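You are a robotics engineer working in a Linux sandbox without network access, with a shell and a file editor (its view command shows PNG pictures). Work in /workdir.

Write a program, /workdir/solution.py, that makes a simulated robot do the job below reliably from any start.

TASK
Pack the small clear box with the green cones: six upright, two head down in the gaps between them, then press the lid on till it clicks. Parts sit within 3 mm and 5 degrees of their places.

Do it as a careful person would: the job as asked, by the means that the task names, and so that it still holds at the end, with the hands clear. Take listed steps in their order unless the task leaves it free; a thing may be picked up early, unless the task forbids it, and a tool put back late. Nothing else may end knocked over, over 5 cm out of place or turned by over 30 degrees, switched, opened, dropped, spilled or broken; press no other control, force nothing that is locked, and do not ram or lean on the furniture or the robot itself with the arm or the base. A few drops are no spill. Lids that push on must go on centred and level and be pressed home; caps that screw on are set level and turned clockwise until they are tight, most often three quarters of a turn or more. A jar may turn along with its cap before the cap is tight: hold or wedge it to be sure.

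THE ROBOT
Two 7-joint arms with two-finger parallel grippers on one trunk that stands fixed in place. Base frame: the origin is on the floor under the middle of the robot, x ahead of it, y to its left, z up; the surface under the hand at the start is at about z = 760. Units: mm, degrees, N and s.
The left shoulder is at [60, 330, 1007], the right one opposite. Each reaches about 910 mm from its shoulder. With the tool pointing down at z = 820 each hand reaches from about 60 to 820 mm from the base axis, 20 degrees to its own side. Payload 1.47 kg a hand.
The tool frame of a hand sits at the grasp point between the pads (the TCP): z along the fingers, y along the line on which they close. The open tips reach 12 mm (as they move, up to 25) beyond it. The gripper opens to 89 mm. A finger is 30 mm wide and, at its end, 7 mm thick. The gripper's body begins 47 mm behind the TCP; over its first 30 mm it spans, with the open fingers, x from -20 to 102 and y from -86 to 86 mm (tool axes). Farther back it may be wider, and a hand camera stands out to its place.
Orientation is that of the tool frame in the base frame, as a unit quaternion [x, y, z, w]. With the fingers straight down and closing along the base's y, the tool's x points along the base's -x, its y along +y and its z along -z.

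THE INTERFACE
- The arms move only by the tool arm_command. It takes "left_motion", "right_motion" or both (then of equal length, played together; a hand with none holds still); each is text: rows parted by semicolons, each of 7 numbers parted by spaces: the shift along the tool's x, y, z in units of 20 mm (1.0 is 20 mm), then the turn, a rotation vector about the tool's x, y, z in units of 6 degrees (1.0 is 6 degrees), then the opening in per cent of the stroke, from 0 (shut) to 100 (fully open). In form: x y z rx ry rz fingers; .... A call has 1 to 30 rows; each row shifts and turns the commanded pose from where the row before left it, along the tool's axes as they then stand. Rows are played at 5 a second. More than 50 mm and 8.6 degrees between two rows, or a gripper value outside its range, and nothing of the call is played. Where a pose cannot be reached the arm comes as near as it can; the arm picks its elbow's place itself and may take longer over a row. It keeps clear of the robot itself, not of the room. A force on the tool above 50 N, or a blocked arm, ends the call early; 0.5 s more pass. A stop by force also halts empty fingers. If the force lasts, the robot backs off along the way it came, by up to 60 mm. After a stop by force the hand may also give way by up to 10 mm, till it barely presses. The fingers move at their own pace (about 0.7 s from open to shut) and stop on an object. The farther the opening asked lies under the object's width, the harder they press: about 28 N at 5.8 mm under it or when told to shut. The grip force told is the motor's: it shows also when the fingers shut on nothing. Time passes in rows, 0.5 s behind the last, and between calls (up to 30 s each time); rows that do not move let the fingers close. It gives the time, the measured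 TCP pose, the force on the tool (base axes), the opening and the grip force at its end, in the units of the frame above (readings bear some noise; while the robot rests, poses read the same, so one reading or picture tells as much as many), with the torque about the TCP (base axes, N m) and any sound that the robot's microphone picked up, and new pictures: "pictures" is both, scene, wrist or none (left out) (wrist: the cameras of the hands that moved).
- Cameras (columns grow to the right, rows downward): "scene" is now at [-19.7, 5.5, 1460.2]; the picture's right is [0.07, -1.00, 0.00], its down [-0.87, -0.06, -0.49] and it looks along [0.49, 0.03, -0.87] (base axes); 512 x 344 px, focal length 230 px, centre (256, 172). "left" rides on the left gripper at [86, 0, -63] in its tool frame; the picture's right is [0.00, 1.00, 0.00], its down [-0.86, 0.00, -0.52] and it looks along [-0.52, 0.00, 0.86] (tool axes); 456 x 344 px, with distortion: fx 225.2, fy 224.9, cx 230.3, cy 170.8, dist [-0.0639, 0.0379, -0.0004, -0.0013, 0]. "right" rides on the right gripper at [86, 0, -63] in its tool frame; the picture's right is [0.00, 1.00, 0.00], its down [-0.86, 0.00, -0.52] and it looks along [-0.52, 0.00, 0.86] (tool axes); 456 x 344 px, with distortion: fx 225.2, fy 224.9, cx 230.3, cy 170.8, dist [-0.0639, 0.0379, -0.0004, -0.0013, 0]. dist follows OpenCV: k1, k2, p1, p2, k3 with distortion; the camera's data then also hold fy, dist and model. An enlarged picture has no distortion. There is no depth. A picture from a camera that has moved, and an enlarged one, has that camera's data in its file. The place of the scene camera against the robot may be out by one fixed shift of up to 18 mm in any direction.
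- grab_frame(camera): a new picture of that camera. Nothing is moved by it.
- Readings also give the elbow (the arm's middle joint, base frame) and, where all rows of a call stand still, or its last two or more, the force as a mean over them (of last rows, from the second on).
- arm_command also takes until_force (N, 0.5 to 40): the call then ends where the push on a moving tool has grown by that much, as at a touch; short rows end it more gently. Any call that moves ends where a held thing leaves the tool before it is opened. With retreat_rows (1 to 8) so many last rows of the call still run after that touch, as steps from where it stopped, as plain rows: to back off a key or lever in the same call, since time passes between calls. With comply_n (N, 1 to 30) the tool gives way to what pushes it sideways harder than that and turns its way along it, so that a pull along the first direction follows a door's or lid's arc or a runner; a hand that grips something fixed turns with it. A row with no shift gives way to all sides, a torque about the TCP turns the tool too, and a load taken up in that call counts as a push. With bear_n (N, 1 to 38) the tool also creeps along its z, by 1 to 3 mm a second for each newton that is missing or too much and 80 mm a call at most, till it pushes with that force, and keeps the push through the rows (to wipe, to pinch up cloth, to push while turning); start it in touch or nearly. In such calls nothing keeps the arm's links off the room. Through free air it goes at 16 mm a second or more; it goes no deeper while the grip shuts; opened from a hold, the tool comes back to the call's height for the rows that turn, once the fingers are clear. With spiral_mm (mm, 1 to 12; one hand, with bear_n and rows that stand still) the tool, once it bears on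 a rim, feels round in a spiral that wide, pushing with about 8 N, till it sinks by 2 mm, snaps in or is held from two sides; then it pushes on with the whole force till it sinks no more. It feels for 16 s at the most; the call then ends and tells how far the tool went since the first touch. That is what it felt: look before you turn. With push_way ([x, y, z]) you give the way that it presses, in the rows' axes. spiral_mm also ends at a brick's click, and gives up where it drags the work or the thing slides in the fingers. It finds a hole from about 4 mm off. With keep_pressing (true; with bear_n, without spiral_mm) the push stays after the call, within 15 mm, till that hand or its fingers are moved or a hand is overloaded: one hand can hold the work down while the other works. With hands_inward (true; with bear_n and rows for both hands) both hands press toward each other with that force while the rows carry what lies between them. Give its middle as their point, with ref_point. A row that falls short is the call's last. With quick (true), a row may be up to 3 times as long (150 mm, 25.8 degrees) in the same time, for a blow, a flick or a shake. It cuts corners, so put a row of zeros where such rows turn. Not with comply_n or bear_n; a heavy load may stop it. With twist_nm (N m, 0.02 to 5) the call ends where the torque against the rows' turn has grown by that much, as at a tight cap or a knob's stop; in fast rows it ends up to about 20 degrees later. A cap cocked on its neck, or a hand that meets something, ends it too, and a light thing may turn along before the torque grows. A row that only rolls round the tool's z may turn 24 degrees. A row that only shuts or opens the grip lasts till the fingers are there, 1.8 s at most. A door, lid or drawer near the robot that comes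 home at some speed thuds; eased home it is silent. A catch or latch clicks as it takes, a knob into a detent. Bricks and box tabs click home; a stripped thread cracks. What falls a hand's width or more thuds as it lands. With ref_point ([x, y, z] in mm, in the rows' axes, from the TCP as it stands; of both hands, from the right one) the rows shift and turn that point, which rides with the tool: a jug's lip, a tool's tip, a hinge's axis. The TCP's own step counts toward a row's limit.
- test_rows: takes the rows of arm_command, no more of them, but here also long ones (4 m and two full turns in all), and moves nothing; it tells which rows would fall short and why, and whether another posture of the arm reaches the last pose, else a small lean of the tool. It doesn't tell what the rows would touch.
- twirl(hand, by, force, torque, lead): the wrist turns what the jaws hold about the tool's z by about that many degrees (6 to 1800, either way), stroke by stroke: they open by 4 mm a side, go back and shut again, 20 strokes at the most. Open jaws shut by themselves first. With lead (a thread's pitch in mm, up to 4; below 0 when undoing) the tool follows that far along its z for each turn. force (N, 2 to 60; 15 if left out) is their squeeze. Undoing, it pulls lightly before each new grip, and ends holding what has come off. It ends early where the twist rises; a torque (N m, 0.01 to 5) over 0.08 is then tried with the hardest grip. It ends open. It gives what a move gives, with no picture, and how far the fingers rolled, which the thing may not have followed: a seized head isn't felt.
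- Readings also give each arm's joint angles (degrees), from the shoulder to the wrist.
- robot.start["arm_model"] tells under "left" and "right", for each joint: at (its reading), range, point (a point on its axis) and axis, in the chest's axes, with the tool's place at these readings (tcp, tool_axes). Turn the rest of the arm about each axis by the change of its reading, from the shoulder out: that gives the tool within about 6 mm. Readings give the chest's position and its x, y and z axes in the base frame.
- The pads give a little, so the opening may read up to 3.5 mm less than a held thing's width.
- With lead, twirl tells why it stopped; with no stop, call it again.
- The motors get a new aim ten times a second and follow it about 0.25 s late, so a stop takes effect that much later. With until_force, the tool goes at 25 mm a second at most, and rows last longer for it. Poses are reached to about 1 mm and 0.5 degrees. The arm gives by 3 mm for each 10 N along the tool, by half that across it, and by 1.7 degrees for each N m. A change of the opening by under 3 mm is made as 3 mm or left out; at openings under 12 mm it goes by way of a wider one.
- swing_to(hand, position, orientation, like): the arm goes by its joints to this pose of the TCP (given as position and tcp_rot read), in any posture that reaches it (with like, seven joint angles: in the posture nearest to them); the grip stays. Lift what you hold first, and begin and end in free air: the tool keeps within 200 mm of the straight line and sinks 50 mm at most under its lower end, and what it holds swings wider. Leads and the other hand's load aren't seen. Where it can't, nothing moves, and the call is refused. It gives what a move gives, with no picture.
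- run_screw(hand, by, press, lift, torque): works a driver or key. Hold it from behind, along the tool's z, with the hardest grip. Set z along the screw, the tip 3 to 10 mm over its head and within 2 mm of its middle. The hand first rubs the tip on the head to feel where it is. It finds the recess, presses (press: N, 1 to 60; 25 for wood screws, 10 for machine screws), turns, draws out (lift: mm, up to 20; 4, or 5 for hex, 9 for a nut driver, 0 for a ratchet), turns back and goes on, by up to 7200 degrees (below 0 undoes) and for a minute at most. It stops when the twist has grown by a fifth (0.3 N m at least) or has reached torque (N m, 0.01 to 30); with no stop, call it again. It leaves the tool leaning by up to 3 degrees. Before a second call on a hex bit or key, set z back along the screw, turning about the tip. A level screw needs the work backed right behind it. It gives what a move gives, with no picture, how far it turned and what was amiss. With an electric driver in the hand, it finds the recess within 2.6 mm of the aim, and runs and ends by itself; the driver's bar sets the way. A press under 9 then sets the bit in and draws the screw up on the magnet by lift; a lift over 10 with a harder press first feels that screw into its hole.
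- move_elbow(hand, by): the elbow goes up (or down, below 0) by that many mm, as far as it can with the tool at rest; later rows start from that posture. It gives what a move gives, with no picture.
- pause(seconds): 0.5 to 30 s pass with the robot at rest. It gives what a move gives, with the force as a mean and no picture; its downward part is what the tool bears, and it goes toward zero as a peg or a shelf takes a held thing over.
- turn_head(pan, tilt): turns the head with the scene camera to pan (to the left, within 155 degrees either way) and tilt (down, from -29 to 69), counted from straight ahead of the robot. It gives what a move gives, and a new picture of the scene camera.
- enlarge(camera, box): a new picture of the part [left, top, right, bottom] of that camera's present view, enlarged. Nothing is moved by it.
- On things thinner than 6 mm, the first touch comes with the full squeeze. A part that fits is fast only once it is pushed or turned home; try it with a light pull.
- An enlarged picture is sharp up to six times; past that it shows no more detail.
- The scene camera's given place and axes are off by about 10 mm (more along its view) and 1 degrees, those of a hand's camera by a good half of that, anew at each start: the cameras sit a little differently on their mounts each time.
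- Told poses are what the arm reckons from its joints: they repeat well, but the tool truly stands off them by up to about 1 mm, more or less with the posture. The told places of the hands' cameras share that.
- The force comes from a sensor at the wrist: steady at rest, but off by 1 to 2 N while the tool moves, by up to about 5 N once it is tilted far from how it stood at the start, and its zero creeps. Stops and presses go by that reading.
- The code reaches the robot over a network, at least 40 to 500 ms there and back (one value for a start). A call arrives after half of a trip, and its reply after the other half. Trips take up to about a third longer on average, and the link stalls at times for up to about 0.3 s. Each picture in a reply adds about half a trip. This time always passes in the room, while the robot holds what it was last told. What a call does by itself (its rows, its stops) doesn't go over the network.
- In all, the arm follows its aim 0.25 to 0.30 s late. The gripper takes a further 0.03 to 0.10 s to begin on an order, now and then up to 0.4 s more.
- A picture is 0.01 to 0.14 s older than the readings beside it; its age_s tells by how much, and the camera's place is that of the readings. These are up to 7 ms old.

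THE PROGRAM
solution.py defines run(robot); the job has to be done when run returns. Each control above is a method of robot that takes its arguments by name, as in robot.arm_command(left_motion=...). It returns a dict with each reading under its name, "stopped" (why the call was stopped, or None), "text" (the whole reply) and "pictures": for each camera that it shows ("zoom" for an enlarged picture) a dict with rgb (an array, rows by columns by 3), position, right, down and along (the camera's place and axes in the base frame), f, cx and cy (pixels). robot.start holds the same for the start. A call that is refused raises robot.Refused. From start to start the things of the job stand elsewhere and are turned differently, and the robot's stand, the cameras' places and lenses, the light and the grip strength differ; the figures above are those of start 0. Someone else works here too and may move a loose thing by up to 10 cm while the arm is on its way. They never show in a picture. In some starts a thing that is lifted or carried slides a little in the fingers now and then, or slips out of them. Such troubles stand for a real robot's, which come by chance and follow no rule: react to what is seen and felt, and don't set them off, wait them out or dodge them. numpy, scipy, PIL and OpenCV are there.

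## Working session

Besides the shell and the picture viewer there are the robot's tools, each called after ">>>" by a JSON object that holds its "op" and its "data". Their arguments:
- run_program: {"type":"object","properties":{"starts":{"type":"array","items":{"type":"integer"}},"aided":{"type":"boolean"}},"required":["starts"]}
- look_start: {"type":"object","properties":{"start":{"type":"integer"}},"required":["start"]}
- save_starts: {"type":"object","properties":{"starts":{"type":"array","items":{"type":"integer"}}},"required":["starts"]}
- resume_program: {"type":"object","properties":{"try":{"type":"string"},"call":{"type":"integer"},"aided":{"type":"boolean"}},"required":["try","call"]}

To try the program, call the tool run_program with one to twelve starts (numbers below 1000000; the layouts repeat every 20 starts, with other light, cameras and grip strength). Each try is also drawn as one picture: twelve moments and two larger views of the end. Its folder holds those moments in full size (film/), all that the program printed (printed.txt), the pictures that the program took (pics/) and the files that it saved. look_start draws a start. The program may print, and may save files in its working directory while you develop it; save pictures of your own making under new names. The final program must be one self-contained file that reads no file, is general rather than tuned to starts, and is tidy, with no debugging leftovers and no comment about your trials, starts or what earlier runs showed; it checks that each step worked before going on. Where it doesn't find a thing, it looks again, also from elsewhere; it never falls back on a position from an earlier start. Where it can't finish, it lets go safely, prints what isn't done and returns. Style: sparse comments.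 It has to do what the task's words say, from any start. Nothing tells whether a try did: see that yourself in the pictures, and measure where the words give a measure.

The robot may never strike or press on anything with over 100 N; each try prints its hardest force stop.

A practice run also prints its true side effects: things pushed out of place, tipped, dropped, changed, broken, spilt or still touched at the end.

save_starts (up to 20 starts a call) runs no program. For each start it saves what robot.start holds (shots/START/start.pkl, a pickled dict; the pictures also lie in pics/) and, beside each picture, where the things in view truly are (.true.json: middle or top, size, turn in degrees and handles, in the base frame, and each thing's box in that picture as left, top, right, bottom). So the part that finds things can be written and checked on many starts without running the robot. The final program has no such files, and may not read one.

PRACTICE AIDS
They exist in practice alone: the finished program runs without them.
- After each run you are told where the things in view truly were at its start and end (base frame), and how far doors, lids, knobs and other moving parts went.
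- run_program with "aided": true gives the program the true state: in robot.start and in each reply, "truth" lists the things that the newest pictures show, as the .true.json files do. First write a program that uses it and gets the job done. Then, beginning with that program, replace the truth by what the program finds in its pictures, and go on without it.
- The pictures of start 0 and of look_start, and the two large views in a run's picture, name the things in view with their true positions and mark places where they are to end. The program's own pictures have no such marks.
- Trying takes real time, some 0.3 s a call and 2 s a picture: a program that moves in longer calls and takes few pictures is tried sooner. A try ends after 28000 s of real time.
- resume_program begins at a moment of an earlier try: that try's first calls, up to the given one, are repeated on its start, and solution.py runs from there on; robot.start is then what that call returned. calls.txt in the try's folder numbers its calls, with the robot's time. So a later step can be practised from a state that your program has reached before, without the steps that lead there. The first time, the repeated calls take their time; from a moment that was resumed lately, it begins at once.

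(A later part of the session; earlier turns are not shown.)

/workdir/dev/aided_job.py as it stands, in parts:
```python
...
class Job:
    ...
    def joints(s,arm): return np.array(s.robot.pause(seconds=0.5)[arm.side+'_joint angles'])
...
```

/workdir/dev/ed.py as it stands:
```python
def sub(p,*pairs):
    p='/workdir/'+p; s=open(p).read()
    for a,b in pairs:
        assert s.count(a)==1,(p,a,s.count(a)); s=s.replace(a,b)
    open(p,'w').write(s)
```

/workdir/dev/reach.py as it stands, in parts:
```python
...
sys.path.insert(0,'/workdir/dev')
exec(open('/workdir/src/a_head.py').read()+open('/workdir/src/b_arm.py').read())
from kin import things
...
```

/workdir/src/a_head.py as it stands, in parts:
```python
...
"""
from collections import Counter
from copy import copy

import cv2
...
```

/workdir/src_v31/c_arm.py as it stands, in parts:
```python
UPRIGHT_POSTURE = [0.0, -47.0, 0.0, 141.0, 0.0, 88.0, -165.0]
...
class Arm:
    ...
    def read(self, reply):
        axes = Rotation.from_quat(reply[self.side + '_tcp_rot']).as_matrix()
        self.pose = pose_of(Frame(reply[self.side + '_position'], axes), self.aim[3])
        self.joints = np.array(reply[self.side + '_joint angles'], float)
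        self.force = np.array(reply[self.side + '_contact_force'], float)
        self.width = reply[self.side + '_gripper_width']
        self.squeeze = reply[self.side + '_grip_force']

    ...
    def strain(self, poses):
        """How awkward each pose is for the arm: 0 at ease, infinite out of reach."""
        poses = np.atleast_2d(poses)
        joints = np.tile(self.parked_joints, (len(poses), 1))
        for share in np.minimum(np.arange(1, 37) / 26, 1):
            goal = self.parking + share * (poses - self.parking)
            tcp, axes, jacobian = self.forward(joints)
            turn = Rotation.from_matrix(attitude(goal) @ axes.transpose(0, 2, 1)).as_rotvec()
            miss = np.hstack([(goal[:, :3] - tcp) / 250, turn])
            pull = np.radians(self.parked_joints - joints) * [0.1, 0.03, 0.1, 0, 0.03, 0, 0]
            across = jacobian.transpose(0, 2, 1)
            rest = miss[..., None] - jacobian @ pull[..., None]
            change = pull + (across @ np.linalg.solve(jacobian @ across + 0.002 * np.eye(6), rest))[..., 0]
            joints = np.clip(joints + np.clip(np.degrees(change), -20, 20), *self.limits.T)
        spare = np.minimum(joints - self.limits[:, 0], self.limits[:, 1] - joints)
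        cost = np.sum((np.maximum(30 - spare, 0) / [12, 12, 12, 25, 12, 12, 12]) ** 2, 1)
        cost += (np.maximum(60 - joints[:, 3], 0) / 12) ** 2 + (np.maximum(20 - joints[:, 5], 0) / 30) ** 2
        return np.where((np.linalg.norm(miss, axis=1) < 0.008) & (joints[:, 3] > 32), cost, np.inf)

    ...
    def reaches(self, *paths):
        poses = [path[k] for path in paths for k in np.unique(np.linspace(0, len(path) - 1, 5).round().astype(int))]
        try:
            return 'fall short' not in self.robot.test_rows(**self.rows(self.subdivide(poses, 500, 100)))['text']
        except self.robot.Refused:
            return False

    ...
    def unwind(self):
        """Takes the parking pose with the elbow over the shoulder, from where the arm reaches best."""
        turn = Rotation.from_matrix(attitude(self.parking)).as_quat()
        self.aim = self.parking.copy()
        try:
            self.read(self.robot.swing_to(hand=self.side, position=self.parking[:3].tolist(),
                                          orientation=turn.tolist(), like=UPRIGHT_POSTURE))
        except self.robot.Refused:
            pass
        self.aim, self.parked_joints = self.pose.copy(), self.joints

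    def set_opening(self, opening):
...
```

```bash
cd /workdir && cat src/e_job.py | head -520
```

```text
class Job:
    def __init__(self, robot):
        self.robot = robot
        self.arms = [Arm(robot, 'left'), Arm(robot, 'right')]
        self.eye = Eye(robot, 'scene')
        self.head = self.eye.whole.told
        self.scene_rim = None
        self.table = Table()
        self.active = None
        self.tried = []
        self.corrections = Counter()
        self.lid_trace = None   # where the lid was last known to be
        self.prepared = self.in_order = self.lid_on = self.lid_shut = self.upset = False

    # Moving about

    def shape(self, arm):
        shape = hand_shape(min(arm.width, arm.opening), max(arm.width, arm.opening))
        if arm.load is None:
            return shape
        points = arm.load.out(arm.load_shell)
        return with_load(shape, points if arm.load_sure else np.vstack([points, points + UP * 25]))

    def route(self, arm, goal):
        return self.table.route(arm.aim, goal, self.shape(arm))

    def travel(self, arm, goal):
        arm.move(self.route(arm, goal), step=45 if arm.load is None else 30, rest=1)

    def park(self):
        arm = self.active
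        if arm is None:
            return
        goals = (arm.parking + kept * (arm.aim - arm.parking) * [0, 0, 0, 1, 1, 1] for kept in (0, 0.5, 1))
        try:
            self.travel(arm, next((goal for goal in goals if arm.reaches(self.route(arm, goal))), arm.parking))
        except Trouble:
            if arm.pose[2] < TABLE + 160:
                arm.move([raised(arm.aim, TABLE + 170 - arm.aim[2])])
        arm.unwind()
        self.active = None

    def use(self, arm):
        if arm is not self.active:
            self.park()
            self.active = arm
        if not arm.calibrated:
            self.calibrate(arm)

    def choose(self, plans_for, rise):
        """The easiest plan that an arm really can follow, or None; the arm at work is preferred."""
        first, second = sorted(self.arms, key=lambda arm: (arm is not self.active, not arm.calibrated))
        plans = sorted(plans_for(first), key=self.price)
        for plan in plans[:12]:
            if self.price(plan) < 14 and self.check_plan(plan, rise):
                return plan
        plans = sorted(plans + plans_for(second), key=self.price)
        return next((plan for plan in plans[:30] if self.check_plan(plan, rise)), None)

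    def check_plan(self, plan, rise):
        arm, table = plan.arm, self.table
        self.use(arm)
        shape = hand_shape(plan.width, plan.opening)
        plan.hover, above = table.aloft([raised(plan.pick, rise), raised(plan.put, 50)], shape)
        there, across = table.route(arm.aim, plan.hover, shape), table.route(plan.hover, above, shape)
        return arm.reaches(there, [plan.pick], across, [plan.put])

    def price(self, plan):
        again = sum(side == plan.arm.side and np.linalg.norm(plan.pick - pick) < 25 for side, pick in self.tried)
        return plan.cost + turning(plan.pick, plan.arm.aim) + 4 * (plan.arm is not self.active) + 2 * again

    # Looking

    def turn_head(self, pan, tilt):
        self.head = told_camera(self.robot.turn_head(pan=pan, tilt=tilt)['pictures']['scene'])

    def find_box(self):
        for pan, tilt in ((None, None), (0, 55), (-25, 50), (25, 50), (0, 68), (0, 40)):
            if pan is not None:
                self.turn_head(pan, tilt)
            whole = View(self.robot.grab_frame(camera='scene')['pictures']['scene'])
            for spot in jig_spots(whole):
                view = self.eye.look(spot + grid([-100, 100], [-100, 100], [0, RIM]), self.head)
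                box, agreement, self.scene_rim = find_rim(view, Frame.level(spot, 0), 40, 50, range(0, 180, 5))
                if agreement > 0.65 and in_jig(view, box):
                    self.table.box = Frame.level(box.origin, wrap(box.yaw + 80, 180) - 80)
                    return
        raise Trouble('the box was not found')

    def measure_leaflet(self, margin):
        box = self.table.box
        view = self.eye.look(box.out(grid([-130, 130], [40, 180], [0])), self.head)
        self.table.leaflet_gap = leaflet_gap(view, box) - margin

    def calibrate(self, arm):
        """Finds how the hand camera sits on its mount, and where the box is, from several views of the rim."""
        table = self.table
        poses, sights, strain = viewpoints(table, arm, table.box.out(UP * RIM))
        cost = strain + turning(poses, arm.aim) + 3.0 * (np.abs(arm.sign * poses[:, 3] - 90) > 125)
        outlines, places, arm.eye.error = [], [], np.zeros(6)
        for _ in range(14):
            if len(outlines) == 6 or not np.isfinite(cost).any():
                break
            novelty = [np.linalg.norm((poses - place) / [60, 60, 40, 70, 25, 1], axis=1) for place in places]
            best = np.argmin(cost - (1.5 * np.min(novelty, 0) if places else poses[:, 2] / 30 - 8 * sights[:, 2]))
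            cost[best] = np.inf
            pose = poses[best].copy()
            if not arm.reaches(self.route(arm, pose)):
                continue
            self.travel(arm, pose)
            radius, depth = (20, 8) if outlines else (58, 32)
            view = arm.look(table.box.out(grid([-40 - radius, 40 + radius], [-28 - radius, 28 + radius], [RIM])))
            _, agreement, outline = find_rim(view, table.box, radius, depth, (-6, -3, 0, 3, 6))
            if agreement > 0.7:
                outlines.append(outline)
                places.append(pose)
                level = Frame.level([*table.box.origin[:2], TABLE], table.box.yaw)
                box, arm.eye.error, agreements = calibrate(outlines, level, [20, 20, 0.7, 5], [6, 0.6])
                poses[:, :3] += box.origin - table.box.origin
                table.move_box(box)
        if len(outlines) < 4 or np.median(agreements) < 0.5:
            raise Trouble(f'the {arm.side} camera did not see the box well enough')
        arm.calibrated = True

    def views_of(self, arm, point, half, count=1):
        """Pictures of what lies round a point: the first from above, the others from far-apart sides."""
        poses, sights, strain = viewpoints(self.table, arm, point)
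        slants = np.degrees(np.arccos(-sights[:, 2]))
        taken = []
        for _ in range(min(len(poses), 8 + 4 * count)):
            if taken:
                cost = (slants / 30) ** 4 - 12 * np.min([np.linalg.norm(sights - old, axis=1) for old in taken], 0)
            else:
                cost = (slants / 12) ** 2 + (poses[:, 2] - TABLE) / 80
            best = np.argmin(cost + strain + 2 * turning(poses, arm.aim))
            strain[best] = np.inf
            if arm.reaches(self.route(arm, poses[best])):
                self.travel(arm, poses[best])
                taken.append(sights[best])
                yield arm.look(self.table.box.moved(point - self.table.box.origin).out(
                    grid([-half[0], half[0]], [-half[1], half[1]], [-20, 18])))
                if len(taken) == count:
                    return

    def look_into_box(self, arm):
        view = next(self.views_of(arm, self.table.box.out(UP * RIM), (56, 44)), None)
        if view is None:
            raise Trouble('no view into the box is in reach')
        return view

    def note(self, view):
        """Takes over the things that a view shows on the cloth, and forgets those missing from it."""
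        table = self.table
        view = view.without(table.leaflet() + [table.jig()], 2.0)
        level = table.box.origin[2]
        cones = [cone for cone, _ in find_cones(view, level) if table.in_range(cone_middle(cone))]
        cones = [cone for cone in cones if not table.at_jig(cone)]
        hidden = [old for old in table.loose if table.at_jig(old) or view.shows(old.out(CONE_SHELL)).mean() < 0.9]
        table.loose = cones + [old for old in hidden if all(apart(old, new) > 14 for new in cones)]
        if table.lid is None or not self.lid_at_box():
            lids = [(good, lid) for lid, good in find_lids(view, level) if table.in_range(lid.origin) and good > 0.6]
            if lids:
                table.lid = max(lids, key=lambda item: item[0])[1]
            elif table.lid is not None and view.shows(table.lid.out(LID_SHELL)).mean() > 0.9:
                table.lid = None

    def lid_at_box(self):
        """Whether the lid rests on the jig or on the box, not flat on the cloth."""
        lid = self.table.lid
        return lid is not None and lid.origin[2] > self.table.box.origin[2] + 3

    def survey(self):
        """Looks over the table with the hands out of the way."""
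        self.park()
        table = self.table
        table.loose = [cone for cone in table.loose if table.at_jig(cone)]
        for us in ([-330, -60], [-135, 135], [60, 330]):
            for vs in ([-310, -80], [-150, 100]):
                self.note(self.eye.look(table.box.out(grid(us, vs, [0, CONE_LENGTH])), self.head))

    def missing(self):
        return len(self.table.cones()) < len(SLOTS + GAPS) or self.table.lid is None

    def sweep(self):
        """Looks with the hand cameras for what the head's camera did not find."""
        for u, v in ((-120, 0), (120, 0), (-110, -140), (0, -130), (130, -140), (250, -20), (0, -240), (-230, -80)):
            if not self.missing():
                return
            arm = self.arms[u > 200]
            self.use(arm)
            for view in self.views_of(arm, self.table.box.out([u, v, 20]), (95, 95)):
                self.note(view)

    def locate_box(self, view, reach=3.5):
        box, agreement = fit([rim_outline(view)], sliding(self.table.box), [2, 2, 0.5, 2], reach)
        if agreement > 0.55:
            self.table.move_box(box)
        return agreement > 0.55

    def inspect(self, arm, thoroughly=False):
        """Finds which places in the box hold a cone, and any cone that lies astray in or at the jig."""
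        table = self.table
        view = self.look_into_box(arm)
        if not (self.locate_box(view) or self.locate_box(view, 7.0) or thoroughly):
            raise Trouble('the rim of the box was not seen')
        expected, table.packed = len(table.packed), {}
        table.loose = [cone for cone in table.loose if not table.in_box(cone)]
        for place in GAPS + SLOTS:
            others = [table.model(other) for other in SLOTS if other != place] + list(table.packed.values())
            cone, agreement = cone_at(view, table.model(place), others)
            if agreement > 0.52:
                table.packed[place] = cone
        if len(table.packed) < len(SLOTS + GAPS):
            lost = len(table.packed) < expected or (thoroughly and len(table.cones()) < len(SLOTS + GAPS))
            if lost or len(unexplained(view, table.cones(), table.jig())):
                self.find_strays(arm)
        self.report('inspect')

    def offset(self, place):
        return apart(self.table.packed[place], self.table.model(place))

    def needs_correcting(self, place):
        tries = self.corrections[place]
        limit = 2.7 if tries > 1 or self.table.overhanging(place) else 2.0 if place in SLOTS else 2.4
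        return tries < 5 and self.offset(place) > limit

    def find_strays(self, arm):
        table = self.table
        table.loose = [cone for cone in table.loose if not table.at_jig(cone)]
        views = list(self.views_of(arm, table.box.out(UP * 30), (85, 72), count=4))
        for place, cone in list(table.packed.items()):
            skin = cone.out(CONE_SKIN)
            head = skin[skin[:, 2] > table.box.origin[2] + RIM]
            if any(view.shows(head).all() and view.share(view.faint_green(), head) < 0.6 for view in views):
                del table.packed[place]
        self.note(views[0])
        for _ in range(max(len(SLOTS + GAPS) - len(table.cones()), 1)):
            cone = (find_misplaced(views[0], table.cones(), table.box)
                    or find_stray(views, table.cones(), table.jig(22.0), table.leaflet(), table.sunk))
            self.report('stray', cone)
            if cone is None:
                return
            if cone.z[2] > 0.99:
                cone = standing_cone(cone.origin)
            table.loose = [other for other in table.loose if apart(other, cone) > 12]
            place = min(SLOTS + GAPS, key=lambda place: apart(cone, table.model(place)))
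            if apart(cone, table.model(place)) < 2.5 and angle_between(cone.z, table.model(place).z) < 6:
                table.packed[place] = cone
            else:
                table.loose.append(cone)

    def find_lid(self, arm):
        """Looks round the place where the lid was last, for a lid that lies askew or on the box."""
        table, trace = self.table, self.lid_trace
        guess = Frame.level([*trace.origin[:2], TABLE + 22], trace.yaw)
        views = list(self.views_of(arm, guess.origin + UP * 10, (85, 85), count=3))
        lid, agreement = find_lid_near(views, guess, table.box) if views else (None, 0)
        self.report('lidsearch', lid, agreement)
        if agreement > 0.5:
            table.lid = lid

    def look_at_load(self, arm, *more):
        points = (arm.frame * arm.load).out(arm.load_shell)
        return arm.look(np.vstack([points + shift for shift in grid([-9, 9], [-9, 9], [-9, 9])] + list(more)))

    def check_load(self, arm, view):
        """Measures how the held thing sits in the fingers; returns whether it was seen."""
        if arm.load_shell is CONE_SHELL:
            if 5 < arm.width < min(arm.load_width - 0.45, 16):
                slid = (arm.load_width - arm.width) / (2 * np.tan(np.radians(TAPER)))
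                arm.load, arm.load_width = arm.load.moved(-slid * arm.load.z), arm.width
            clear = view.without([cone.out(CONE_SHELL) for cone in self.table.packed.values()], 1.0)
            outlines, doubt = cone_outlines(clear), np.array([0.8, 0.4, 0.6, 1.0, 1.5, 1.0])
            pivot = UP * np.clip((BASE_RADIUS - arm.width / 2) / np.tan(np.radians(TAPER)), 0, 32)
        else:
            across = np.abs(arm.load.axes[1]).round()
            squash = 1 - across * (1 - min(arm.width / (across @ [75.0, 52.4, 1.0]), 1))
            outlines, doubt, pivot = lid_outlines(view, squash), np.array([1.5, 0.6, 1.0, 1.0, 2.0, 1.5]), UP * 10
        place = floating(view.hand * arm.load, pivot, view.hand)
        seen, agreement = fit(outlines, place, doubt, 3.0)
        for reach in (3.0, 8.0) if agreement < 0.9 else ():
            slid, better = fit(outlines, place, doubt * [2.5, 1, 3, 3, 4, 2], reach)
            if better > max(agreement + 0.08, 0.7):
                seen, agreement = slid, better
        self.report('load', view.hand.inverse() * seen, agreement)
        if agreement > 0.6:
            arm.load, arm.load_sure = view.hand.inverse() * seen, True
        return agreement > 0.6

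    # Handling

    def grip(self, grasp, thing, shell, opening):
        arm = grasp.arm
        self.tried.append((arm.side, grasp.pick))
        arm.move([raised(grasp.pick, arm.aim[2] - grasp.pick[2])])
        if arm.lower(grasp.pick):
            if arm.pose[2] > grasp.pick[2] + 2.5:
                raise Trouble('the fingers met something on their way down')
            arm.move([raised(arm.aim, 1.2)])
        arm.spread = arm.opening
        arm.set_opening(opening)
        if not arm.grips():
            raise Trouble('the fingers closed on nothing')
        arm.load, arm.load_shell, arm.load_width = arm.frame.inverse() * thing, shell, arm.width
        arm.load_sure = False

    def lift(self, grasp):
        arm = grasp.arm
        arm.spread = 0.0
        arm.move([raised(arm.aim, grasp.hover[2] - arm.aim[2])], step=15, rest=1)
        return self.check_load(arm, self.look_at_load(arm))

    def let_go(self, arm, opening):
        thing, arm.load = arm.frame * arm.load, None
        arm.set_opening(opening)
        arm.move([raised(arm.aim, 45)], step=12)
        return thing

    def take_cone(self, grasp, cone, goal):
        """Lifts the cone; gives False where a close look has called for another plan."""
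        table, arm = self.table, grasp.arm
        arm.opening = grasp.opening
        self.travel(arm, grasp.hover)
        if not table.at_jig(cone):
            self.note(arm.look(cone_middle(cone) + grid([-55, 55], [-55, 55], [-20, 20])))
            seen = min(table.loose, key=lambda other: apart(other, cone), default=cone)
            if seen is cone or apart(seen, cone) > 30:
                self.tried.append((arm.side, grasp.pick))
                raise Trouble('a cone was not seen where it was expected')
            if angle_between(seen.z, cone.z) > 8 or apart(seen, cone) > 8:
                return False
            grasp.follow(seen, 0 if stands(seen) else wrap(azimuth(seen.z) - azimuth(cone.z)))
            cone = seen
            if table.headroom(grasp.pick, hand_shape(grasp.width, grasp.opening), skip=cone)[0] < 0.5:
                self.tried.append((arm.side, grasp.pick))
                return False
        self.grip(grasp, cone, CONE_SHELL, 0.0)
        table.remove(cone)
        if goal.lean is not ANYHOW:
            if abs(arm.width - grasp.width) > 3.5:
                arm.load = None
                raise Trouble('the fingers did not close on the cone as planned')
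            arm.load = arm.load.moved([0, -arm.load.out(UP * (30 if grasp.width < 16 else 0))[1], 0])
        self.lift(grasp)
        return True

    def put_pose(self, arm, goal, yaw):
        poses, _ = cone_puts(self.table, [yaw], arm.load, arm.width, goal)
        if not len(poses):
            poses, cost = cone_puts(self.table, arm.yaws(self.table.box.yaw, 15), arm.load, arm.width, goal)
            cost = cost + effort(arm, poses, 50) + turning(poses, arm.aim)
            if not np.isfinite(cost).any():
                raise Trouble('the hand has no room to set the cone down')
            poses = poses[[np.argmin(cost)]]
        if goal.place in SLOTS:
            poses[0, :3] -= Frame.level([0, 0, 0], poses[0, 3]).out([*arm.drift, 0])
        elif goal.place in GAPS and poses[0, 2] > goal.pose_for(arm.load, poses[0, 3])[2] + 4:
            poses[0, :3] -= SWING * np.sign(poses[0, 4]) * heading(poses[0, 3])
        return poses[0]

    def put_cone(self, arm, goal, yaw):
        table = self.table
        for _ in range(2):
            put = self.put_pose(arm, goal, yaw)
            self.travel(arm, table.aloft(put, self.shape(arm))[0])
            if goal.place is None:
                view = self.look_at_load(arm)
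            else:
                view = self.look_at_load(arm, table.box.out(RIM_LINE), table.box.out(RIM_LINE * 1.15))
            self.check_load(arm, view)
            if goal.place in SLOTS:
                self.locate_box(view.without([(view.hand * arm.load).out(CONE_SHELL)]))
            put = self.put_pose(arm, goal, put[3])
            arm.move([raised(put, arm.aim[2] - put[2])], step=8)
            falls = put[2] > goal.pose_for(arm.load, put[3])[2] + 2
            touched = arm.lower(put if falls else raised(put, -1.5))
            self.report('put', touched, arm.pose - put, put[2] - goal.pose_for(arm.load, put[3])[2])
            if not touched or arm.pose[2] < put[2] + (30 if goal.place is None else 5):
                return self.let_go(arm, arm.width + 5.5)
            arm.move([raised(arm.aim, 20)], step=10)
        raise Trouble('the cone met something on its way down')

    def move_cone(self, choices):
        """Carries out the first of the (cone, goal) choices for which there is a way."""
        table = self.table
        for cone, goal in choices:
            grasp = self.choose(lambda arm: cone_plans(table, arm, cone, goal), 30)
            if grasp is not None:
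                break
        else:
            raise Trouble('no cone can be taken')
        arm, from_jig = grasp.arm, table.at_jig(cone)
        self.report('move', cone, goal, grasp)
        if not self.take_cone(grasp, cone, goal):
            return
        cone = self.put_cone(arm, goal, grasp.put[3])
        yaw = arm.aim[3]
        if goal.place is None:
            table.loose.append(cone)
            for view in self.views_of(arm, cone_middle(cone), (90, 90)):
                self.note(view)
            if from_jig:
                self.inspect(arm)
            return
        table.packed[goal.place] = cone
        self.inspect(arm)
        if goal.place in SLOTS and goal.place in table.packed:
            miss = Frame.level(table.box.out(goal.spot), yaw).into(table.packed[goal.place].origin)[:2]
            arm.drift = np.clip(arm.drift + 0.35 * miss, -1.2, 1.2)

    def correct(self, place):
        """Sets a cone anew, or else takes out one that overhangs it."""
        table = self.table
        self.corrections[place] += 1
        blocking = [table.packed[gap] for gap in table.overhanging(place)]
        self.move_cone([(cone, Goal.aside(table, cone)) for cone in blocking]
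                       or [(table.packed[place], Goal.in_box(table, place))])

    def choices(self, place):
        """What may be done to fill a place, best first."""
        table = self.table
        blocking = [table.packed[gap] for gap in table.overhanging(place)]
        yield from ((cone, Goal.aside(table, cone)) for cone in blocking)
        target = Goal.in_box(table, place)
        stand, lay, drop = (Goal(table, table.free_spot(), lean) for lean in (UPRIGHT, LYING, ANYHOW))
        cones = sorted(table.loose, key=lambda cone: apart(cone, table.model((0, 0))))
        inside = [cone for cone in cones if table.in_box(cone)]
        if inside:
            if len(inside) == 1 and inside[0].z @ table.model(place).z > 0.98:
                yield inside[0], target
            inside.sort(key=lambda cone: -cone_middle(cone)[2])
            free = [cone for other, cone in table.packed.items() if not table.overhanging(other)]
            free.sort(key=lambda cone: apart(cone, inside[0]))
            yield from ((cone, Goal.aside(table, cone)) for cone in inside + free)
            return
        ready = [cone for cone in cones if stands(cone) == (place in SLOTS)]
        yield from ((cone, drop) for cone in cones if table.at_jig(cone) and not stands(cone))
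        yield from ((cone, target) for cone in ready)
        yield from ((cone, stand if stands(cone) else drop) for cone in ready)
        others = [cone for cone in cones if cone not in ready]
        yield from ((cone, lay if abs(cone.z[2]) > 0.9 else stand) for cone in others)
        yield from ((cone, stand if stands(cone) else drop) for cone in others)

    def seat(self):
        return self.table.box.moved(UP * LID_RESTING)

    def take_lid(self):
        """Lifts the lid; gives None where a close look has called for another plan."""
        table, lid = self.table, self.table.lid
        if lid is None:
            raise Trouble('the lid was not found')
        grasp = self.choose(lambda arm: lid_plans(table, arm, self.seat()), 45)
        if grasp is None:
            raise Trouble('the lid cannot be taken')
        arm, arm.opening = grasp.arm, grasp.opening
        self.travel(arm, grasp.hover)
        if not self.lid_at_box():
            self.note(arm.look(lid.origin + grid([-70, 70], [-70, 70], [0, LID_HEIGHT])))
            if table.lid is None or table.lid is lid:
                self.tried.append((arm.side, grasp.pick))
                raise Trouble('the lid was not seen where it was expected')
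            turn = wrap(table.lid.yaw - lid.yaw, 180)
            if abs(turn) > 8 or np.linalg.norm(table.lid.origin - lid.origin) > 8:
                return None
            lid = Frame.level(table.lid.origin, lid.yaw + turn)
            grasp.follow(lid, turn)
        self.lid_trace, table.lid = lid, None
        self.grip(grasp, lid, LID_SHELL, grasp.width - 10)
        if not self.lift(grasp):
            raise Trouble('the lid was not seen in the hand')
        return grasp

    def put_lid(self):
        """Lets the lid go at the rim to settle by itself; in a stiff grip it would jolt the box and its cones."""
        table = self.table
        grasp = self.take_lid()
        if grasp is None:
            return
        arm = grasp.arm
        for _ in range(3):
            put = lid_pose(arm.load, self.seat(), grasp.put[3])
            self.travel(arm, table.aloft(put, self.shape(arm))[0])
            view = self.look_at_load(arm, table.box.out(RIM_LINE * 1.1))
            self.check_load(arm, view)
            self.locate_box(view, 2.5)
            put = raised(lid_pose(arm.load, self.seat(), put[3]), LID_FALL)
            arm.move([raised(put, arm.aim[2] - put[2])], step=8)
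            arm.heard = ''
            arm.lower(put, last=3, step=1)
            self.report('put', None, arm.pose - put, 0)
            if arm.pose[2] < put[2] + 2.5:
                self.lid_trace = table.lid = self.let_go(arm, grasp.width + 12).moved(-LID_FALL * UP)
                self.check_seat(arm)
                return
            arm.move([raised(arm.aim, 20)], step=10)
        raise Trouble('the lid would not go on')

    def check_seat(self, arm):
        """Measures whether the lid lies centred and level on the box."""
        table = self.table
        view = self.look_into_box(arm)
        lid, agreement = fit(lid_outlines(view), floating(table.lid, UP * 10, table.box), [2, 2, 1.5, 3, 3, 3], 3.0)
        self.report('lid', table.box.inverse() * lid, agreement)
        if agreement < 0.6:
            raise Trouble('the lid was not seen on the box')
        off = self.seat().into(lid.origin)
        square = angle_between(lid.z, UP) < 4 and abs(wrap(lid.yaw - table.box.yaw, 180)) < 3
        self.lid_on = square and np.all(np.abs(off) < [2.8, 2.8, 3.5]) and off[2] < 1.5
        self.lid_trace = table.lid = lid
        if self.lid_on:
            self.check_contents(view)

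    def check_contents(self, view):
        """Measures the cones anew through the seated lid."""
        table, lid = self.table, self.table.lid
        shift = (lid.out(UP * 15) - table.box.origin) * [1, 1, 0]
        table.move_box(table.box.moved(shift, UP * wrap(lid.yaw - table.box.yaw, 180)))
        for place in list(table.packed):
            cone, agreement = cone_under_lid(view, table.packed[place])
            if agreement > 0.55:
```

```bash
cd /workdir && sed -n 520,680p src/e_job.py
```

```text
            if agreement > 0.55:
                table.packed[place] = cone
            if agreement <= 0.55 or self.offset(place) > 2.9:
                self.upset = True
        self.report('inspect')

    def remove_lid(self):
        self.corrections['lid'] += 1
        self.upset = self.lid_on = self.in_order = False
        self.set_down(self.take_lid().arm)

    def press_lid(self):
        table, arm = self.table, self.active
        top = np.array([*table.lid.origin[:2], self.seat().origin[2] + LID_HEIGHT])
        poses = np.array([pose_at(top, [15 * np.sign(tilt), 0, finger_reach(0)], yaw, tilt)
                          for yaw in arm.yaws(table.box.yaw, 30) for tilt in (0, 12, -12, 20, -20, 30, -30)])
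        poses = poses[table.headroom(poses, hand_shape(0, 0), skip=table.lid) > -1]
        cost = effort(arm, poses, 20) + (poses[:, 4] / 8) ** 2 + turning(poses, arm.aim)
        press = next((pose for pose in poses[np.argsort(cost)[:20]]
                      if arm.reaches(self.route(arm, raised(pose, 20)), [raised(pose, -15)])), None)
        if press is None:
            raise Trouble('the lid cannot be reached for pressing')
        arm.opening = 0.0
        self.travel(arm, raised(press, 20))
        idle = arm.force[2]
        arm.lower(raised(press, -6))
        first = arm.pose.copy()
        for _ in range(14):
            arm.move([arm.aim + [*(0.6 * (first - arm.pose)[:2]), -2.0, 0, 0, 0]], rest=1, bearing=True)
            self.report('press', arm.pose - press, arm.force, arm.heard)
            if 'snap' in arm.heard or arm.force[2] - idle > 40:
                break
        arm.move([raised(press, 30)], step=12)
        self.lid_shut = 'snap' in arm.heard
        if not self.lid_shut:
            raise Trouble('the lid did not click')
        self.check_seat(arm)

    def set_down(self, arm):
        """Puts whatever the hand still holds on a free spot of the cloth."""
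        table = self.table
        spot = table.free_spot()
        if arm.load_shell is CONE_SHELL:
            goals = [Goal(table, spot, lean) for lean in (UPRIGHT, LYING, ANYHOW)]
            goal = next(goal for goal in goals if abs(goal.tilt_for(arm.load)) < 55)
            self.put_cone(arm, goal, arm.aim[3])
        else:
            put = lid_pose(arm.load, Frame.level(table.box.out(spot), (arm.frame * arm.load).yaw), arm.aim[3])
            self.travel(arm, table.aloft(put, self.shape(arm))[0])
            arm.lower(raised(put, -2))
            self.lid_trace = self.let_go(arm, STROKE)

    # The course of the job

    def prepare(self):
        self.park()
        for arm in self.arms:
            arm.move([arm.parking])
            arm.unwind()
        self.find_box()
        self.measure_leaflet(40.0)
        self.use(self.arms[0])
        _, self.eye.error, _ = calibrate([self.scene_rim], self.table.box, [0.3, 0.3, 0.3, 0.2], [15, 1])
        self.park()
        self.measure_leaflet(3.0)
        self.survey()
        self.sweep()
        self.prepared = self.in_order = True

    def free_hand(self):
        arm = self.active
        if arm is None:
            return
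        load, arm.load = arm.load, None
        arm.set_opening(arm.opening)
        if load is not None and arm.grips():
            arm.load = load
            self.set_down(arm)
            return
        if load is not None and arm.load_shell is LID_SHELL:
            self.lid_trace = arm.frame * load
        if arm.opening < arm.spread:
            arm.set_opening(arm.spread)
        arm.move([raised(arm.aim, 30)], step=15)

    def recover(self):
        """Takes stock anew after something has gone wrong."""
        table, arm = self.table, self.active or self.arms[0]
        self.free_hand()
        table.lid, self.lid_on = None, False
        self.survey()
        self.use(arm if arm.calibrated else self.arms[0])
        if table.lid is None and self.lid_trace is not None:
            self.find_lid(self.active)
        if not self.lid_at_box():
            self.inspect(self.active, thoroughly=True)
            self.sweep()
        elif np.linalg.norm(table.lid.origin - self.seat().origin) < 5:
            self.check_seat(self.active)
        self.in_order = True

    def step(self):
        empty = [place for place in SLOTS + GAPS if place not in self.table.packed]
        amiss = [place for place in SLOTS + GAPS if place not in empty and self.needs_correcting(place)]
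        if not self.prepared:
            self.prepare()
        elif not self.in_order:
            self.recover()
        elif amiss and not self.lid_at_box() and not any(map(self.table.in_box, self.table.loose)):
            self.correct(amiss[0])
        elif empty:
            self.move_cone(self.choices(empty[0]))
        elif not self.lid_on:
            self.put_lid()
        elif self.upset and self.corrections['lid'] < 2:
            self.remove_lid()
        else:
            self.press_lid()

    def left_undone(self):
        packed = self.table.packed
        undone = [f'{sum(place not in packed for place in places)} cone(s) to go in {way}'
                  for places, way in ((SLOTS, 'upright'), (GAPS, 'head down')) if not all(p in packed for p in places)]
        undone += [f'a cone stands {self.offset(place):.1f} mm off its place' for place in packed
                   if self.offset(place) > 3]
        return undone + ([] if self.lid_shut and self.lid_on else ['the lid is not shut'])

    def run(self):
        setbacks = 0
        for _ in range(70):
            try:
                self.step()
            except (Trouble, self.robot.Refused) as trouble:
                print('Trouble:', trouble)
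                setbacks, self.in_order = setbacks + 1, False
            if self.lid_shut or setbacks > 12:
                break
        for action in (self.free_hand, self.park):
            try:
                action()
            except (Trouble, self.robot.Refused) as trouble:
                print('Trouble:', trouble)
        undone = self.left_undone()
        print('Not done: ' + '; '.join(undone) if undone else 'The box is packed and its lid has clicked shut.')

    def report(self, *args):
        pass


def run(robot):
    Job(robot).run()
```

```bash
cd /workdir && cat src/d_table.py
```

```text
class Table:
    """What is known to stand on the table, and how much room that leaves the hands."""

    def __init__(self):
        self.box = None     # level frame on the table under the box: x along it, y towards the leaflet
        self.lid = None     # origin in the middle of its open side
        self.loose = []     # cones that are not in their places
        self.packed = {}    # place in the box -> cone
        self.leaflet_gap = LEAFLET_GAP

    def cones(self):
        return self.loose + list(self.packed.values())

    def beyond(self, point, half):
        """How far a point lies outside a rectangle round the box's middle."""
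        return np.max(np.abs(self.box.into(point)[..., :2]) - half, -1)

    def in_box(self, cone):
        return self.beyond(cone_middle(cone), BOX_HALF) < 5

    def at_jig(self, cone):
        return self.beyond(cone_middle(cone), JIG_HALF) < 16

    def move_box(self, box):
        shift = box * self.box.inverse()
        self.packed = {place: shift * cone for place, cone in self.packed.items()}
        self.loose = [shift * cone if self.in_box(cone) else cone for cone in self.loose]
        self.box = box

    def remove(self, cone):
        self.loose = [other for other in self.loose if apart(other, cone) > 5]
        self.packed = {place: other for place, other in self.packed.items() if apart(other, cone) > 5}

    def overhanging(self, place):
        """The filled gaps whose cones keep the one in this place from being lifted."""
        return [gap for gap in GAPS if gap in self.packed and place in SLOTS and abs(gap[0] - place[0]) < PITCH]

    def model(self, place):
        """A cone as it is to stand in a place of the box."""
        foot = self.box.out([*place, FLOOR])
        return standing_cone(foot) if place in SLOTS else inverted_cone(foot)

    def leaflet(self):
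        foot, top = self.leaflet_gap, self.leaflet_gap + LEAFLET_HEIGHT / LEAFLET_RISE
        return [self.box.out(np.vstack([grid([u, u + 110], [foot], [0]), grid([u, u + 110], [top], [LEAFLET_HEIGHT])]))
                for u in range(-220, 220, 110)]

    def jig(self, margin=0.0):
        """The space of the jig with its box."""
        base, top = np.add(JIG_HALF, margin), np.add(BOX_HALF, margin)
        return self.box.out(np.vstack([rounded(base, 1, 0), rounded(base, 1, JIG_TOP), rounded(top, 5, 52 + margin)]))

    def in_range(self, point):
        u, v, _ = self.box.into(point)
        return abs(u) < 340 and -330 < v < self.leaflet_gap + (0 if abs(u) < 220 else 90)

    def ground(self, points, room):
        """How high the table, the jig, the box or the leaflet reach within each point's room."""
        leaflet = np.clip((self.box.into(points)[..., 1] + room - self.leaflet_gap) * LEAFLET_RISE, 0, LEAFLET_HEIGHT)
        wall = self.beyond(points, BOX_HALF)
        box = np.where(wall > room, JIG_TOP, np.where(wall > -room - 2.5, RIM, FLOOR))
        return self.box.origin[2] + np.maximum(leaflet, box * (self.beyond(points, JIG_HALF) < room + 1))

    def sunk(self, points, radii):
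        """How deep balls round the points reach into the ground and into the known cones."""
        depth = self.ground(points, 0.0) + radii - points[..., 2]
        for cone in self.cones():
            local = cone.into(points)
            inside = cone_radius(local[..., 2]) - np.linalg.norm(local[..., :2], axis=-1)
            depth = np.maximum(depth, radii + np.minimum(inside, 20 - np.abs(local[..., 2] - 20)))
        return depth

    def heights(self, points, room, skip):
        """How high the things reach that lie within each point's room."""
        top = self.ground(points, room)
        if self.lid is not None and self.lid is not skip:
            at_lid = np.max(np.abs(self.lid.into(points)[:, :2]) - LID_HALF, 1) < room + 2
            top[at_lid] = np.maximum(top[at_lid], self.lid.out(LID_SHELL)[:, 2].max())
        for cone in self.cones():
            if skip is not None and np.linalg.norm(cone.origin - skip.origin) < 5:
                continue
            doubt = 0.0 if self.in_box(cone) else 3.0
            near = np.flatnonzero(np.linalg.norm((points - cone_middle(cone))[:, :2], axis=1) < room + 35)
            for station in np.linspace(0, CONE_LENGTH, 11):
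                centre, radius = cone.out([0, 0, station]), cone_radius(station)
                off = np.linalg.norm((points[near] - centre)[:, :2], axis=1) - room[near] - doubt
                bulge = np.sqrt(np.maximum(radius ** 2 - np.maximum(off, 0) ** 2, 0) * max(1 - cone.z[2] ** 2, 0))
                top[near] = np.maximum(top[near], np.where(off < radius, centre[2] + bulge, 0))
        return top

    def headroom(self, poses, shape, skip=None, wider=0.0, floor=0.0):
        """For each pose, by how much the hand clears the things and the given height over the table."""
        poses = np.atleast_2d(poses)
        points, room = shape
        world = points @ attitude(poses).transpose(0, 2, 1) + poses[:, None, :3]
        top = self.heights(world.reshape(-1, 3), np.tile(room + wider, len(poses)), skip)
        return (world[..., 2] - np.maximum(top, self.box.origin[2] + floor).reshape(len(poses), -1)).min(1)

    def aloft(self, poses, shape):
        """The poses, raised as far as needed to travel over everything."""
        poses = np.array(poses, float, ndmin=2)
        poses[:, 2] += np.maximum(7 - self.headroom(poses, shape, wider=10.0, floor=CONE_LENGTH + 3), 0)
        return poses

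    def route(self, start, goal, shape):
        change = goal - start
        count = int(max(np.linalg.norm(change[:3]) / 20, np.linalg.norm(change[3:]) / 7.5)) + 2
        way = self.aloft(np.linspace(start, goal, count), shape)
        crest = np.argmax(way[:, 2] - np.linspace(start[2], goal[2], count))
        way[:crest + 1, 2] = np.maximum(way[:crest + 1, 2], np.linspace(way[0, 2], way[crest, 2], crest + 1))
        way[crest:, 2] = np.maximum(way[crest:, 2], np.linspace(way[crest, 2], way[-1, 2], count - crest))
        return list(way) + [goal]

    def free_spot(self):
        """A place on the cloth in front of the box with nothing near, in the box's frame."""
        spots = grid(np.arange(-90, 130, 10), np.arange(-140, -85, 10), [0])
        others = [cone_middle(cone) for cone in self.cones()] + [self.box.origin]
        others += [] if self.lid is None else list(self.lid.out(LID_SHELL))
        room = np.linalg.norm((self.box.out(spots)[:, None] - np.array(others))[..., :2], axis=2).min(1)
        return spots[np.argmin(0.1 * np.linalg.norm(spots - [0, -110, 0], axis=1) - np.minimum(room, 70))]


def with_load(shape, points):
    return np.vstack([shape[0], points]), np.concatenate([shape[1], np.zeros(len(points))])


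def lean_in_hand(held):
    """The angle from the fingers' direction to a held thing's z, in the sense of the hand's tilt."""
    return np.degrees(np.arctan2(-held.z[0], held.z[2]))


def grip_width(held):
    points = held.out(CONE_SKIN)
    return 2 * np.abs(points[(np.abs(points[:, 0]) < 15) & (points[:, 2] < finger_reach(15)), 1]).max()


class Grasp:
    """One way to take a thing: the arm, its pose, the openings, and how the thing then sits in the hand."""

    def __init__(self, arm, pick, thing, width, slack, cost):
        self.arm, self.pick, self.width, self.opening, self.cost = arm, pick, width, width + slack, cost
        self.held = Frame.of_hand(pick).inverse() * thing
        self.put = self.hover = None

    def follow(self, thing, turn):
        """Moves the pick along with a thing that was seen a little beside where it was thought to be."""
        self.pick = pose_at(thing.origin, self.held.origin, self.pick[3] + turn, self.pick[4])


UPRIGHT, LYING, HEAD_DOWN, ANYHOW = 180.0, 90.0 - TAPER, 0.0, None
SWING = 0.8     # how far ahead a cone lands that slanted fingers let go head down


class Goal:
    """Where a cone is to go, in the box's frame, and its axis' angle from straight down there."""

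    def __init__(self, table, spot, lean, place=None):
        self.table, self.spot, self.lean, self.place = table, np.array(spot, float), lean, place
        self.station = {UPRIGHT: 0.0, HEAD_DOWN: CONE_LENGTH}.get(lean, CONE_LENGTH / 2)
        self.fall = {UPRIGHT: 2.5, HEAD_DOWN: 24.0}.get(lean, 8.0)

    @classmethod
    def in_box(cls, table, place):
        """Upright cones go a little close together, so that they guide those head down."""
        lean, spread = (UPRIGHT, 0.975) if place in SLOTS else (HEAD_DOWN, 1.0)
        return cls(table, [spread * place[0], spread * place[1], FLOOR], lean, place)

    @classmethod
    def aside(cls, table, cone):
        lean = UPRIGHT if stands(cone) else HEAD_DOWN if on_its_head(cone) else ANYHOW
        return cls(table, table.free_spot(), lean)

    def tilt_for(self, held):
        if self.lean is ANYHOW:
            return 0.0
        return min((wrap(side * self.lean - lean_in_hand(held)) for side in (1, -1)), key=abs)

    def pose_for(self, held, yaw):
        spot = self.table.box.out(self.spot)
        pose = pose_at(spot, held.out([0, 0, self.station]), yaw, self.tilt_for(held))
        return raised(pose, spot[2] - (Frame.of_hand(pose) * held).out(CONE_SHELL)[:, 2].min())


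def cone_holds(table, arm, cone, goal):
    """Yaw, tilt, the point of the cone that the finger tips reach, its offsets along their edge, and a cost."""
    offsets = sorted(np.arange(-10, 11.0), key=abs)
    across = arm.yaws(table.box.yaw, 30) if abs(cone.z[2]) > 0.97 else arm.yaws(azimuth(cone.z), 180)
    if on_its_head(cone) and goal.lean == HEAD_DOWN:
        for yaw in arm.yaws(table.box.yaw, 180) if table.in_box(cone) else across:
            for tilt in (45, -45, 37, -37):     # only the fingers' corners fit between the upright tips
                for depth, aside in ((4.5, 0), (4.5, 1), (4.5, -1), (3.5, 0), (3.5, 1), (3.5, -1), (4, 2), (4, -2)):
                    point = cone.origin - depth * UP + aside * heading(yaw)
                    yield yaw, tilt, point, [15 * np.sign(tilt)], abs(aside) - depth + 4.5
    elif stands(cone) and goal.lean == UPRIGHT:
        for tilt, station in [(0, 33.0)] + [(tilt, 30.5) for tilt in (0, 10, -10, 18, -18, 27, -27)]:
            x = np.clip(0.6 * tilt, -8, 8)
            point = cone.out([0, 0, station + (15 - abs(x)) * np.sin(np.radians(abs(tilt)))])
            for yaw in arm.yaws(table.box.yaw, 15):
                yield yaw, tilt, point, [x] if tilt else [0, 5, -5, 9, -9], (tilt / 14) ** 2 + 0.3 * (station - 30.5)
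    elif goal.lean is ANYHOW:
        lengthwise = arm.yaws(azimuth(cone.z) + 90, 180) if abs(cone.z[2]) < 0.35 else []
        ways = [(yaw, station, station / 20) for yaw in across for station in (6, 15, 24, 31, 37)]
        for yaw, station, cost in ways + [(yaw, 20, 2.0) for yaw in lengthwise]:
            for tilt in (0, 18, -18, 35, -35):
                for depth in (4.0, 1.0):
                    point = cone.out([0, 0, station]) + attitude([0, 0, 0, yaw, tilt, 0])[:, 2] * depth
                    yield yaw, tilt, point, [0, 5, -5, 10, -10], cost + (tilt / 25) ** 2 + 3 / depth
    else:
        for yaw in across:
            for tilt in range(-60, 61, 5):
                along = cone.z @ attitude([0, 0, 0, yaw, tilt, 0])[:, 2]
                if abs(along) > 0.4:
                    yield yaw, tilt, cone.out([0, 0, 6.0 if along > 0 else 24.0]), offsets, (tilt / 40) ** 2


def cone_grasps(table, arm, cone, goal):
    """Ways to take the cone that leave the hand room and let it be turned as the goal asks."""
    grasps = []
    for yaw, tilt, point, offsets, cost in cone_holds(table, arm, cone, goal):
        picks = np.array([pose_at(point, [x, 0, finger_reach(15)], yaw, tilt) for x in offsets])
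        held = Frame.of_hand(picks[0]).inverse() * cone
        if abs(goal.tilt_for(held)) > 62:
            continue
        widest = grip_width(held)
        for slack, wider, extra in ((13.0, 4.0, 0.0), (9.0, 2.0, 1.5), (4.5, 0.0, 3.0)):
            room = table.headroom(picks, hand_shape(widest, widest + slack), cone, wider)
            clear = np.flatnonzero(room > (0.5 if on_its_head(cone) else 1.5))
            if len(clear):
                pick = picks[clear[0]]
                width = grip_width(Frame.of_hand(pick).inverse() * cone)
                if width < widest + slack - 3:
                    grasps.append(Grasp(arm, pick, cone, width, widest + slack - width, cost + extra + clear[0] / 10))
                break
    return grasps


def cone_puts(table, yaws, held, width, goal, skip=None):
    """Poses in which the held cone can be let go at the goal, and their costs."""
    poses = np.array([goal.pose_for(held, yaw) for yaw in yaws])
    shape = hand_shape(width, width + 5)
    fall = np.maximum(0.5 - table.headroom(poses, shape, skip), 0)
    safe_fall = np.maximum(0.5 - table.headroom(poses, shape, skip, wider=1.0), 0)
    poses[:, 2] += np.where(safe_fall <= goal.fall, safe_fall, fall)
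    cost = 0.35 * safe_fall + 2.0 * (safe_fall > goal.fall) + (poses[:, 4] / 40) ** 2
    if goal.lean == UPRIGHT:
        cost += 0.5 * fall + (wrap(poses[:, 3] - table.box.yaw, 90) / 40) ** 2
    return poses[fall <= goal.fall], cost[fall <= goal.fall]


def effort(arm, poses, rise):
    """The arm's strain at the poses and at the given height over them."""
    if not len(poses):
        return np.zeros(0)
    return np.maximum(*np.split(arm.strain(np.vstack([poses, raised(poses, rise)])), 2))


def turning(a, b):
    return (np.abs(a[..., 3] - b[..., 3]) + np.abs(a[..., 4] - b[..., 4])) / 120


def cone_plans(table, arm, cone, goal):
    grasps = cone_grasps(table, arm, cone, goal)
    for grasp, strain in zip(grasps, effort(arm, np.array([grasp.pick for grasp in grasps]), 45)):
        grasp.cost += strain
    puts, plans = {}, []
    for grasp in sorted(grasps, key=lambda grasp: grasp.cost):
        kind = tuple(np.round([*cone_middle(grasp.held) / 2, lean_in_hand(grasp.held) / 3]))
        if not np.isfinite(grasp.cost) or (kind not in puts and len(puts) > 15 and plans):
            continue
        if kind not in puts:
            poses, cost = cone_puts(table, arm.yaws(table.box.yaw, 15), grasp.held, grasp.width, goal, skip=cone)
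            puts[kind] = poses, cost + effort(arm, poses, 50)
        poses, cost = puts[kind]
        if np.isfinite(cost).any():
            cost = cost + turning(poses, grasp.pick)
            grasp.put = poses[np.argmin(cost)]
            grasp.cost += cost.min()
            plans.append(grasp)
    return plans


def lid_pose(held, seat, yaw):
    """The hand pose, near the given yaw, that sets the held lid level and square on the seat."""
    poses = [pose_of(seat.moved(0, UP * turn) * held.inverse(), yaw) for turn in (0, 180)]
    return min(poses, key=lambda pose: abs(pose[3] - yaw))


def lid_plans(table, arm, seat):
    lid, plans = table.lid, []
    for turn, width, slack, cost in ((0, 53.0, 22.0, 0.0), (0, 53.0, 11.0, 3.0), (90, 76.0, 12.8, 4.0)):
        shape = hand_shape(width - 8, width + slack)
        for yaw in arm.yaws(lid.yaw + turn, 180):
            slope = wrap(180 - lean_in_hand(Frame.of_hand(np.array([0, 0, 0, yaw, 0, 0])).inverse() * lid))
            for tilt in (0, 12, -12, 20, -20, 28, -28, 36, -36, 44, -44):
                x = np.clip(0.5 * tilt, -7, 7)
                height = 7.5 + (15 - abs(x)) * np.sin(np.radians(abs(tilt)))
                pick = pose_at(lid.out([0, 0, height]), [x, 0, finger_reach(width - 4)], yaw, tilt - slope)
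                lift = max(1.5 - table.headroom(pick, shape, skip=lid)[0], 0)
                for spin in (0, 180, -180) if lift < 4 else ():
                    grasp = Grasp(arm, raised(pick, lift), lid, width, slack, cost + lift + (tilt / 16) ** 2)
                    grasp.put = lid_pose(grasp.held, seat, yaw + spin)
                    if table.headroom(grasp.put, hand_shape(width, width + 12), skip=lid)[0] > -8:
                        plans.append(grasp)
    picks, puts = (np.array([getattr(plan, name) for plan in plans]).reshape(-1, 6) for name in ('pick', 'put'))
    for plan, cost in zip(plans, effort(arm, picks, 50) + effort(arm, puts, 50) + turning(picks, puts)):
        plan.cost += cost
    return [plan for plan in plans if np.isfinite(plan.cost)]


def viewpoints(table, arm, target):
    """Poses from which the hand camera sees a point, the direction of each view, and the strain."""
    poses = []
    for yaw in arm.yaws(table.box.yaw, 30):
        for tilt in (-35, -25, -15, -5, 5, 15, 30):
            for lean, distance in ((25, 140), (25, 200), (12, 165)):
                sight = np.array([-np.sin(np.radians(lean)), 0, np.cos(np.radians(lean))])
                poses.append(pose_at(target, arm.mount.origin + distance * sight, yaw, tilt))
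    poses = np.array(poses)
    sights = target - poses[:, :3] - attitude(poses) @ arm.mount.origin
    strain = arm.strain(poses)
    good = (table.headroom(poses, hand_shape(0, STROKE), wider=12.0, floor=58.0) > 5) & (strain < 4)
    return poses[good], sights[good] / np.linalg.norm(sights[good], axis=1, keepdims=True), strain[good]
```

```bash
cd /workdir && cp -r src src_v32 && cat dev/ed.py && python - <<'P'
import sys; sys.path.insert(0,'dev')
from ed import sub
sub('src/a_head.py',("from collections import Counter\n","from collections import Counter\nfrom contextlib import suppress\n"))
sub('src/c_arm.py',
("""        poses = [path[k] for path in paths for k in np.unique(np.linspace(0, len(path) - 1, 5).round().astype(int))]
""","""        poses = [path[k] for path in paths for k in np.unique(np.linspace(0, len(path) - 1, 13).round().astype(int))]
"""),
("(np.maximum(60 - joints[:, 3], 0) / 12) ** 2","(np.maximum(62 - joints[:, 3], 0) / 10) ** 2"),
("(joints[:, 3] > 32)","(joints[:, 3] > 38)"),
("""        try:
            self.read(self.robot.swing_to(hand=self.side, position=self.parking[:3].tolist(),
                                          orientation=turn.tolist(), like=UPRIGHT_POSTURE))
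        except self.robot.Refused:
            pass
""","""        with suppress(self.robot.Refused):
            self.read(self.robot.swing_to(hand=self.side, position=self.parking[:3].tolist(),
                                          orientation=turn.tolist(), like=UPRIGHT_POSTURE))
"""))
P
cat dev/plan5.py; ls runs | tail -30; grep -n "Trouble" runs/036_start112/printed.txt | head; 
```

```text
def sub(p,*pairs):
    p='/workdir/'+p; s=open(p).read()
    for a,b in pairs:
        assert s.count(a)==1,(p,a,s.count(a)); s=s.replace(a,b)
    open(p,'w').write(s)
from plan import *
def one(n):
    T,arms=setup(n); out=[]
    def j4(a,poses):
        return np.max(a.stretch(np.array(poses))) if hasattr(a,'stretch') else 0
    def best(f):
        pl=[p for a in arms for p in f(a)]
        for p in pl: p.cost+=4*(p.arm is arms[1])
        return min(pl,key=lambda p:p.cost,default=None)
    def say(b): out.append('-' if b is None else b.arm.side[0]+'%.0f(%d/%d)'%(b.cost,b.pick[4],b.put[4]))
    for p in SLOTS+GAPS:
        cs=sorted([c for c in T.loose if stands(c)==(p in SLOTS)],key=lambda c:apart(c,T.model((0,0))))
        if cs:
            say(best(lambda a:cone_plans(T,a,cs[0],Goal.in_box(T,p)))); T.remove(cs[0])
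        T.packed[p]=T.model(p)
    if T.lid is not None: say(best(lambda a:lid_plans(T,a,T.box.moved(UP*LID_RESTING))))
    P,S,st=viewpoints(T,arms[0],T.box.out(UP*RIM)); sl=np.degrees(np.arccos(-S[:,2]))
    return f'{n} {T.box.origin[:2]} '+' '.join(out)+f' views {len(P)} steep {(sl<12).sum()} {(sl<21).sum()}'
with Pool(2) as p: print('\n'.join(p.map(one,[6,8,11,12,14,15])))
027_start127
027_start128
027_start131
027_start132
028_start115
029_start115
030_start115
031_start200
031_start201
031_start202
031_start203
031_start204
031_start205
031_start206
031_start207
031_start208
031_start209
032_start140
032_start141
032_start146
033_start141
034_start141
035_start143
035_start154
036_start103
036_start108
036_start109
036_start112
037_start112
038_start112
1:Trouble: the left arm did not get through: out of reach
2:Trouble: the left arm did not get through: out of reach
3:Trouble: the left arm did not get through: out of reach
4:Trouble: the left arm did not get through: out of reach
5:Trouble: the left arm did not get through: out of reach
6:Trouble: the left arm did not get through: out of reach
7:Trouble: the left arm did not get through: out of reach
8:Trouble: the left arm did not get through: out of reach
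9:Trouble: the left arm did not get through: out of reach
10:Trouble: the left arm did not get through: out of reach
```

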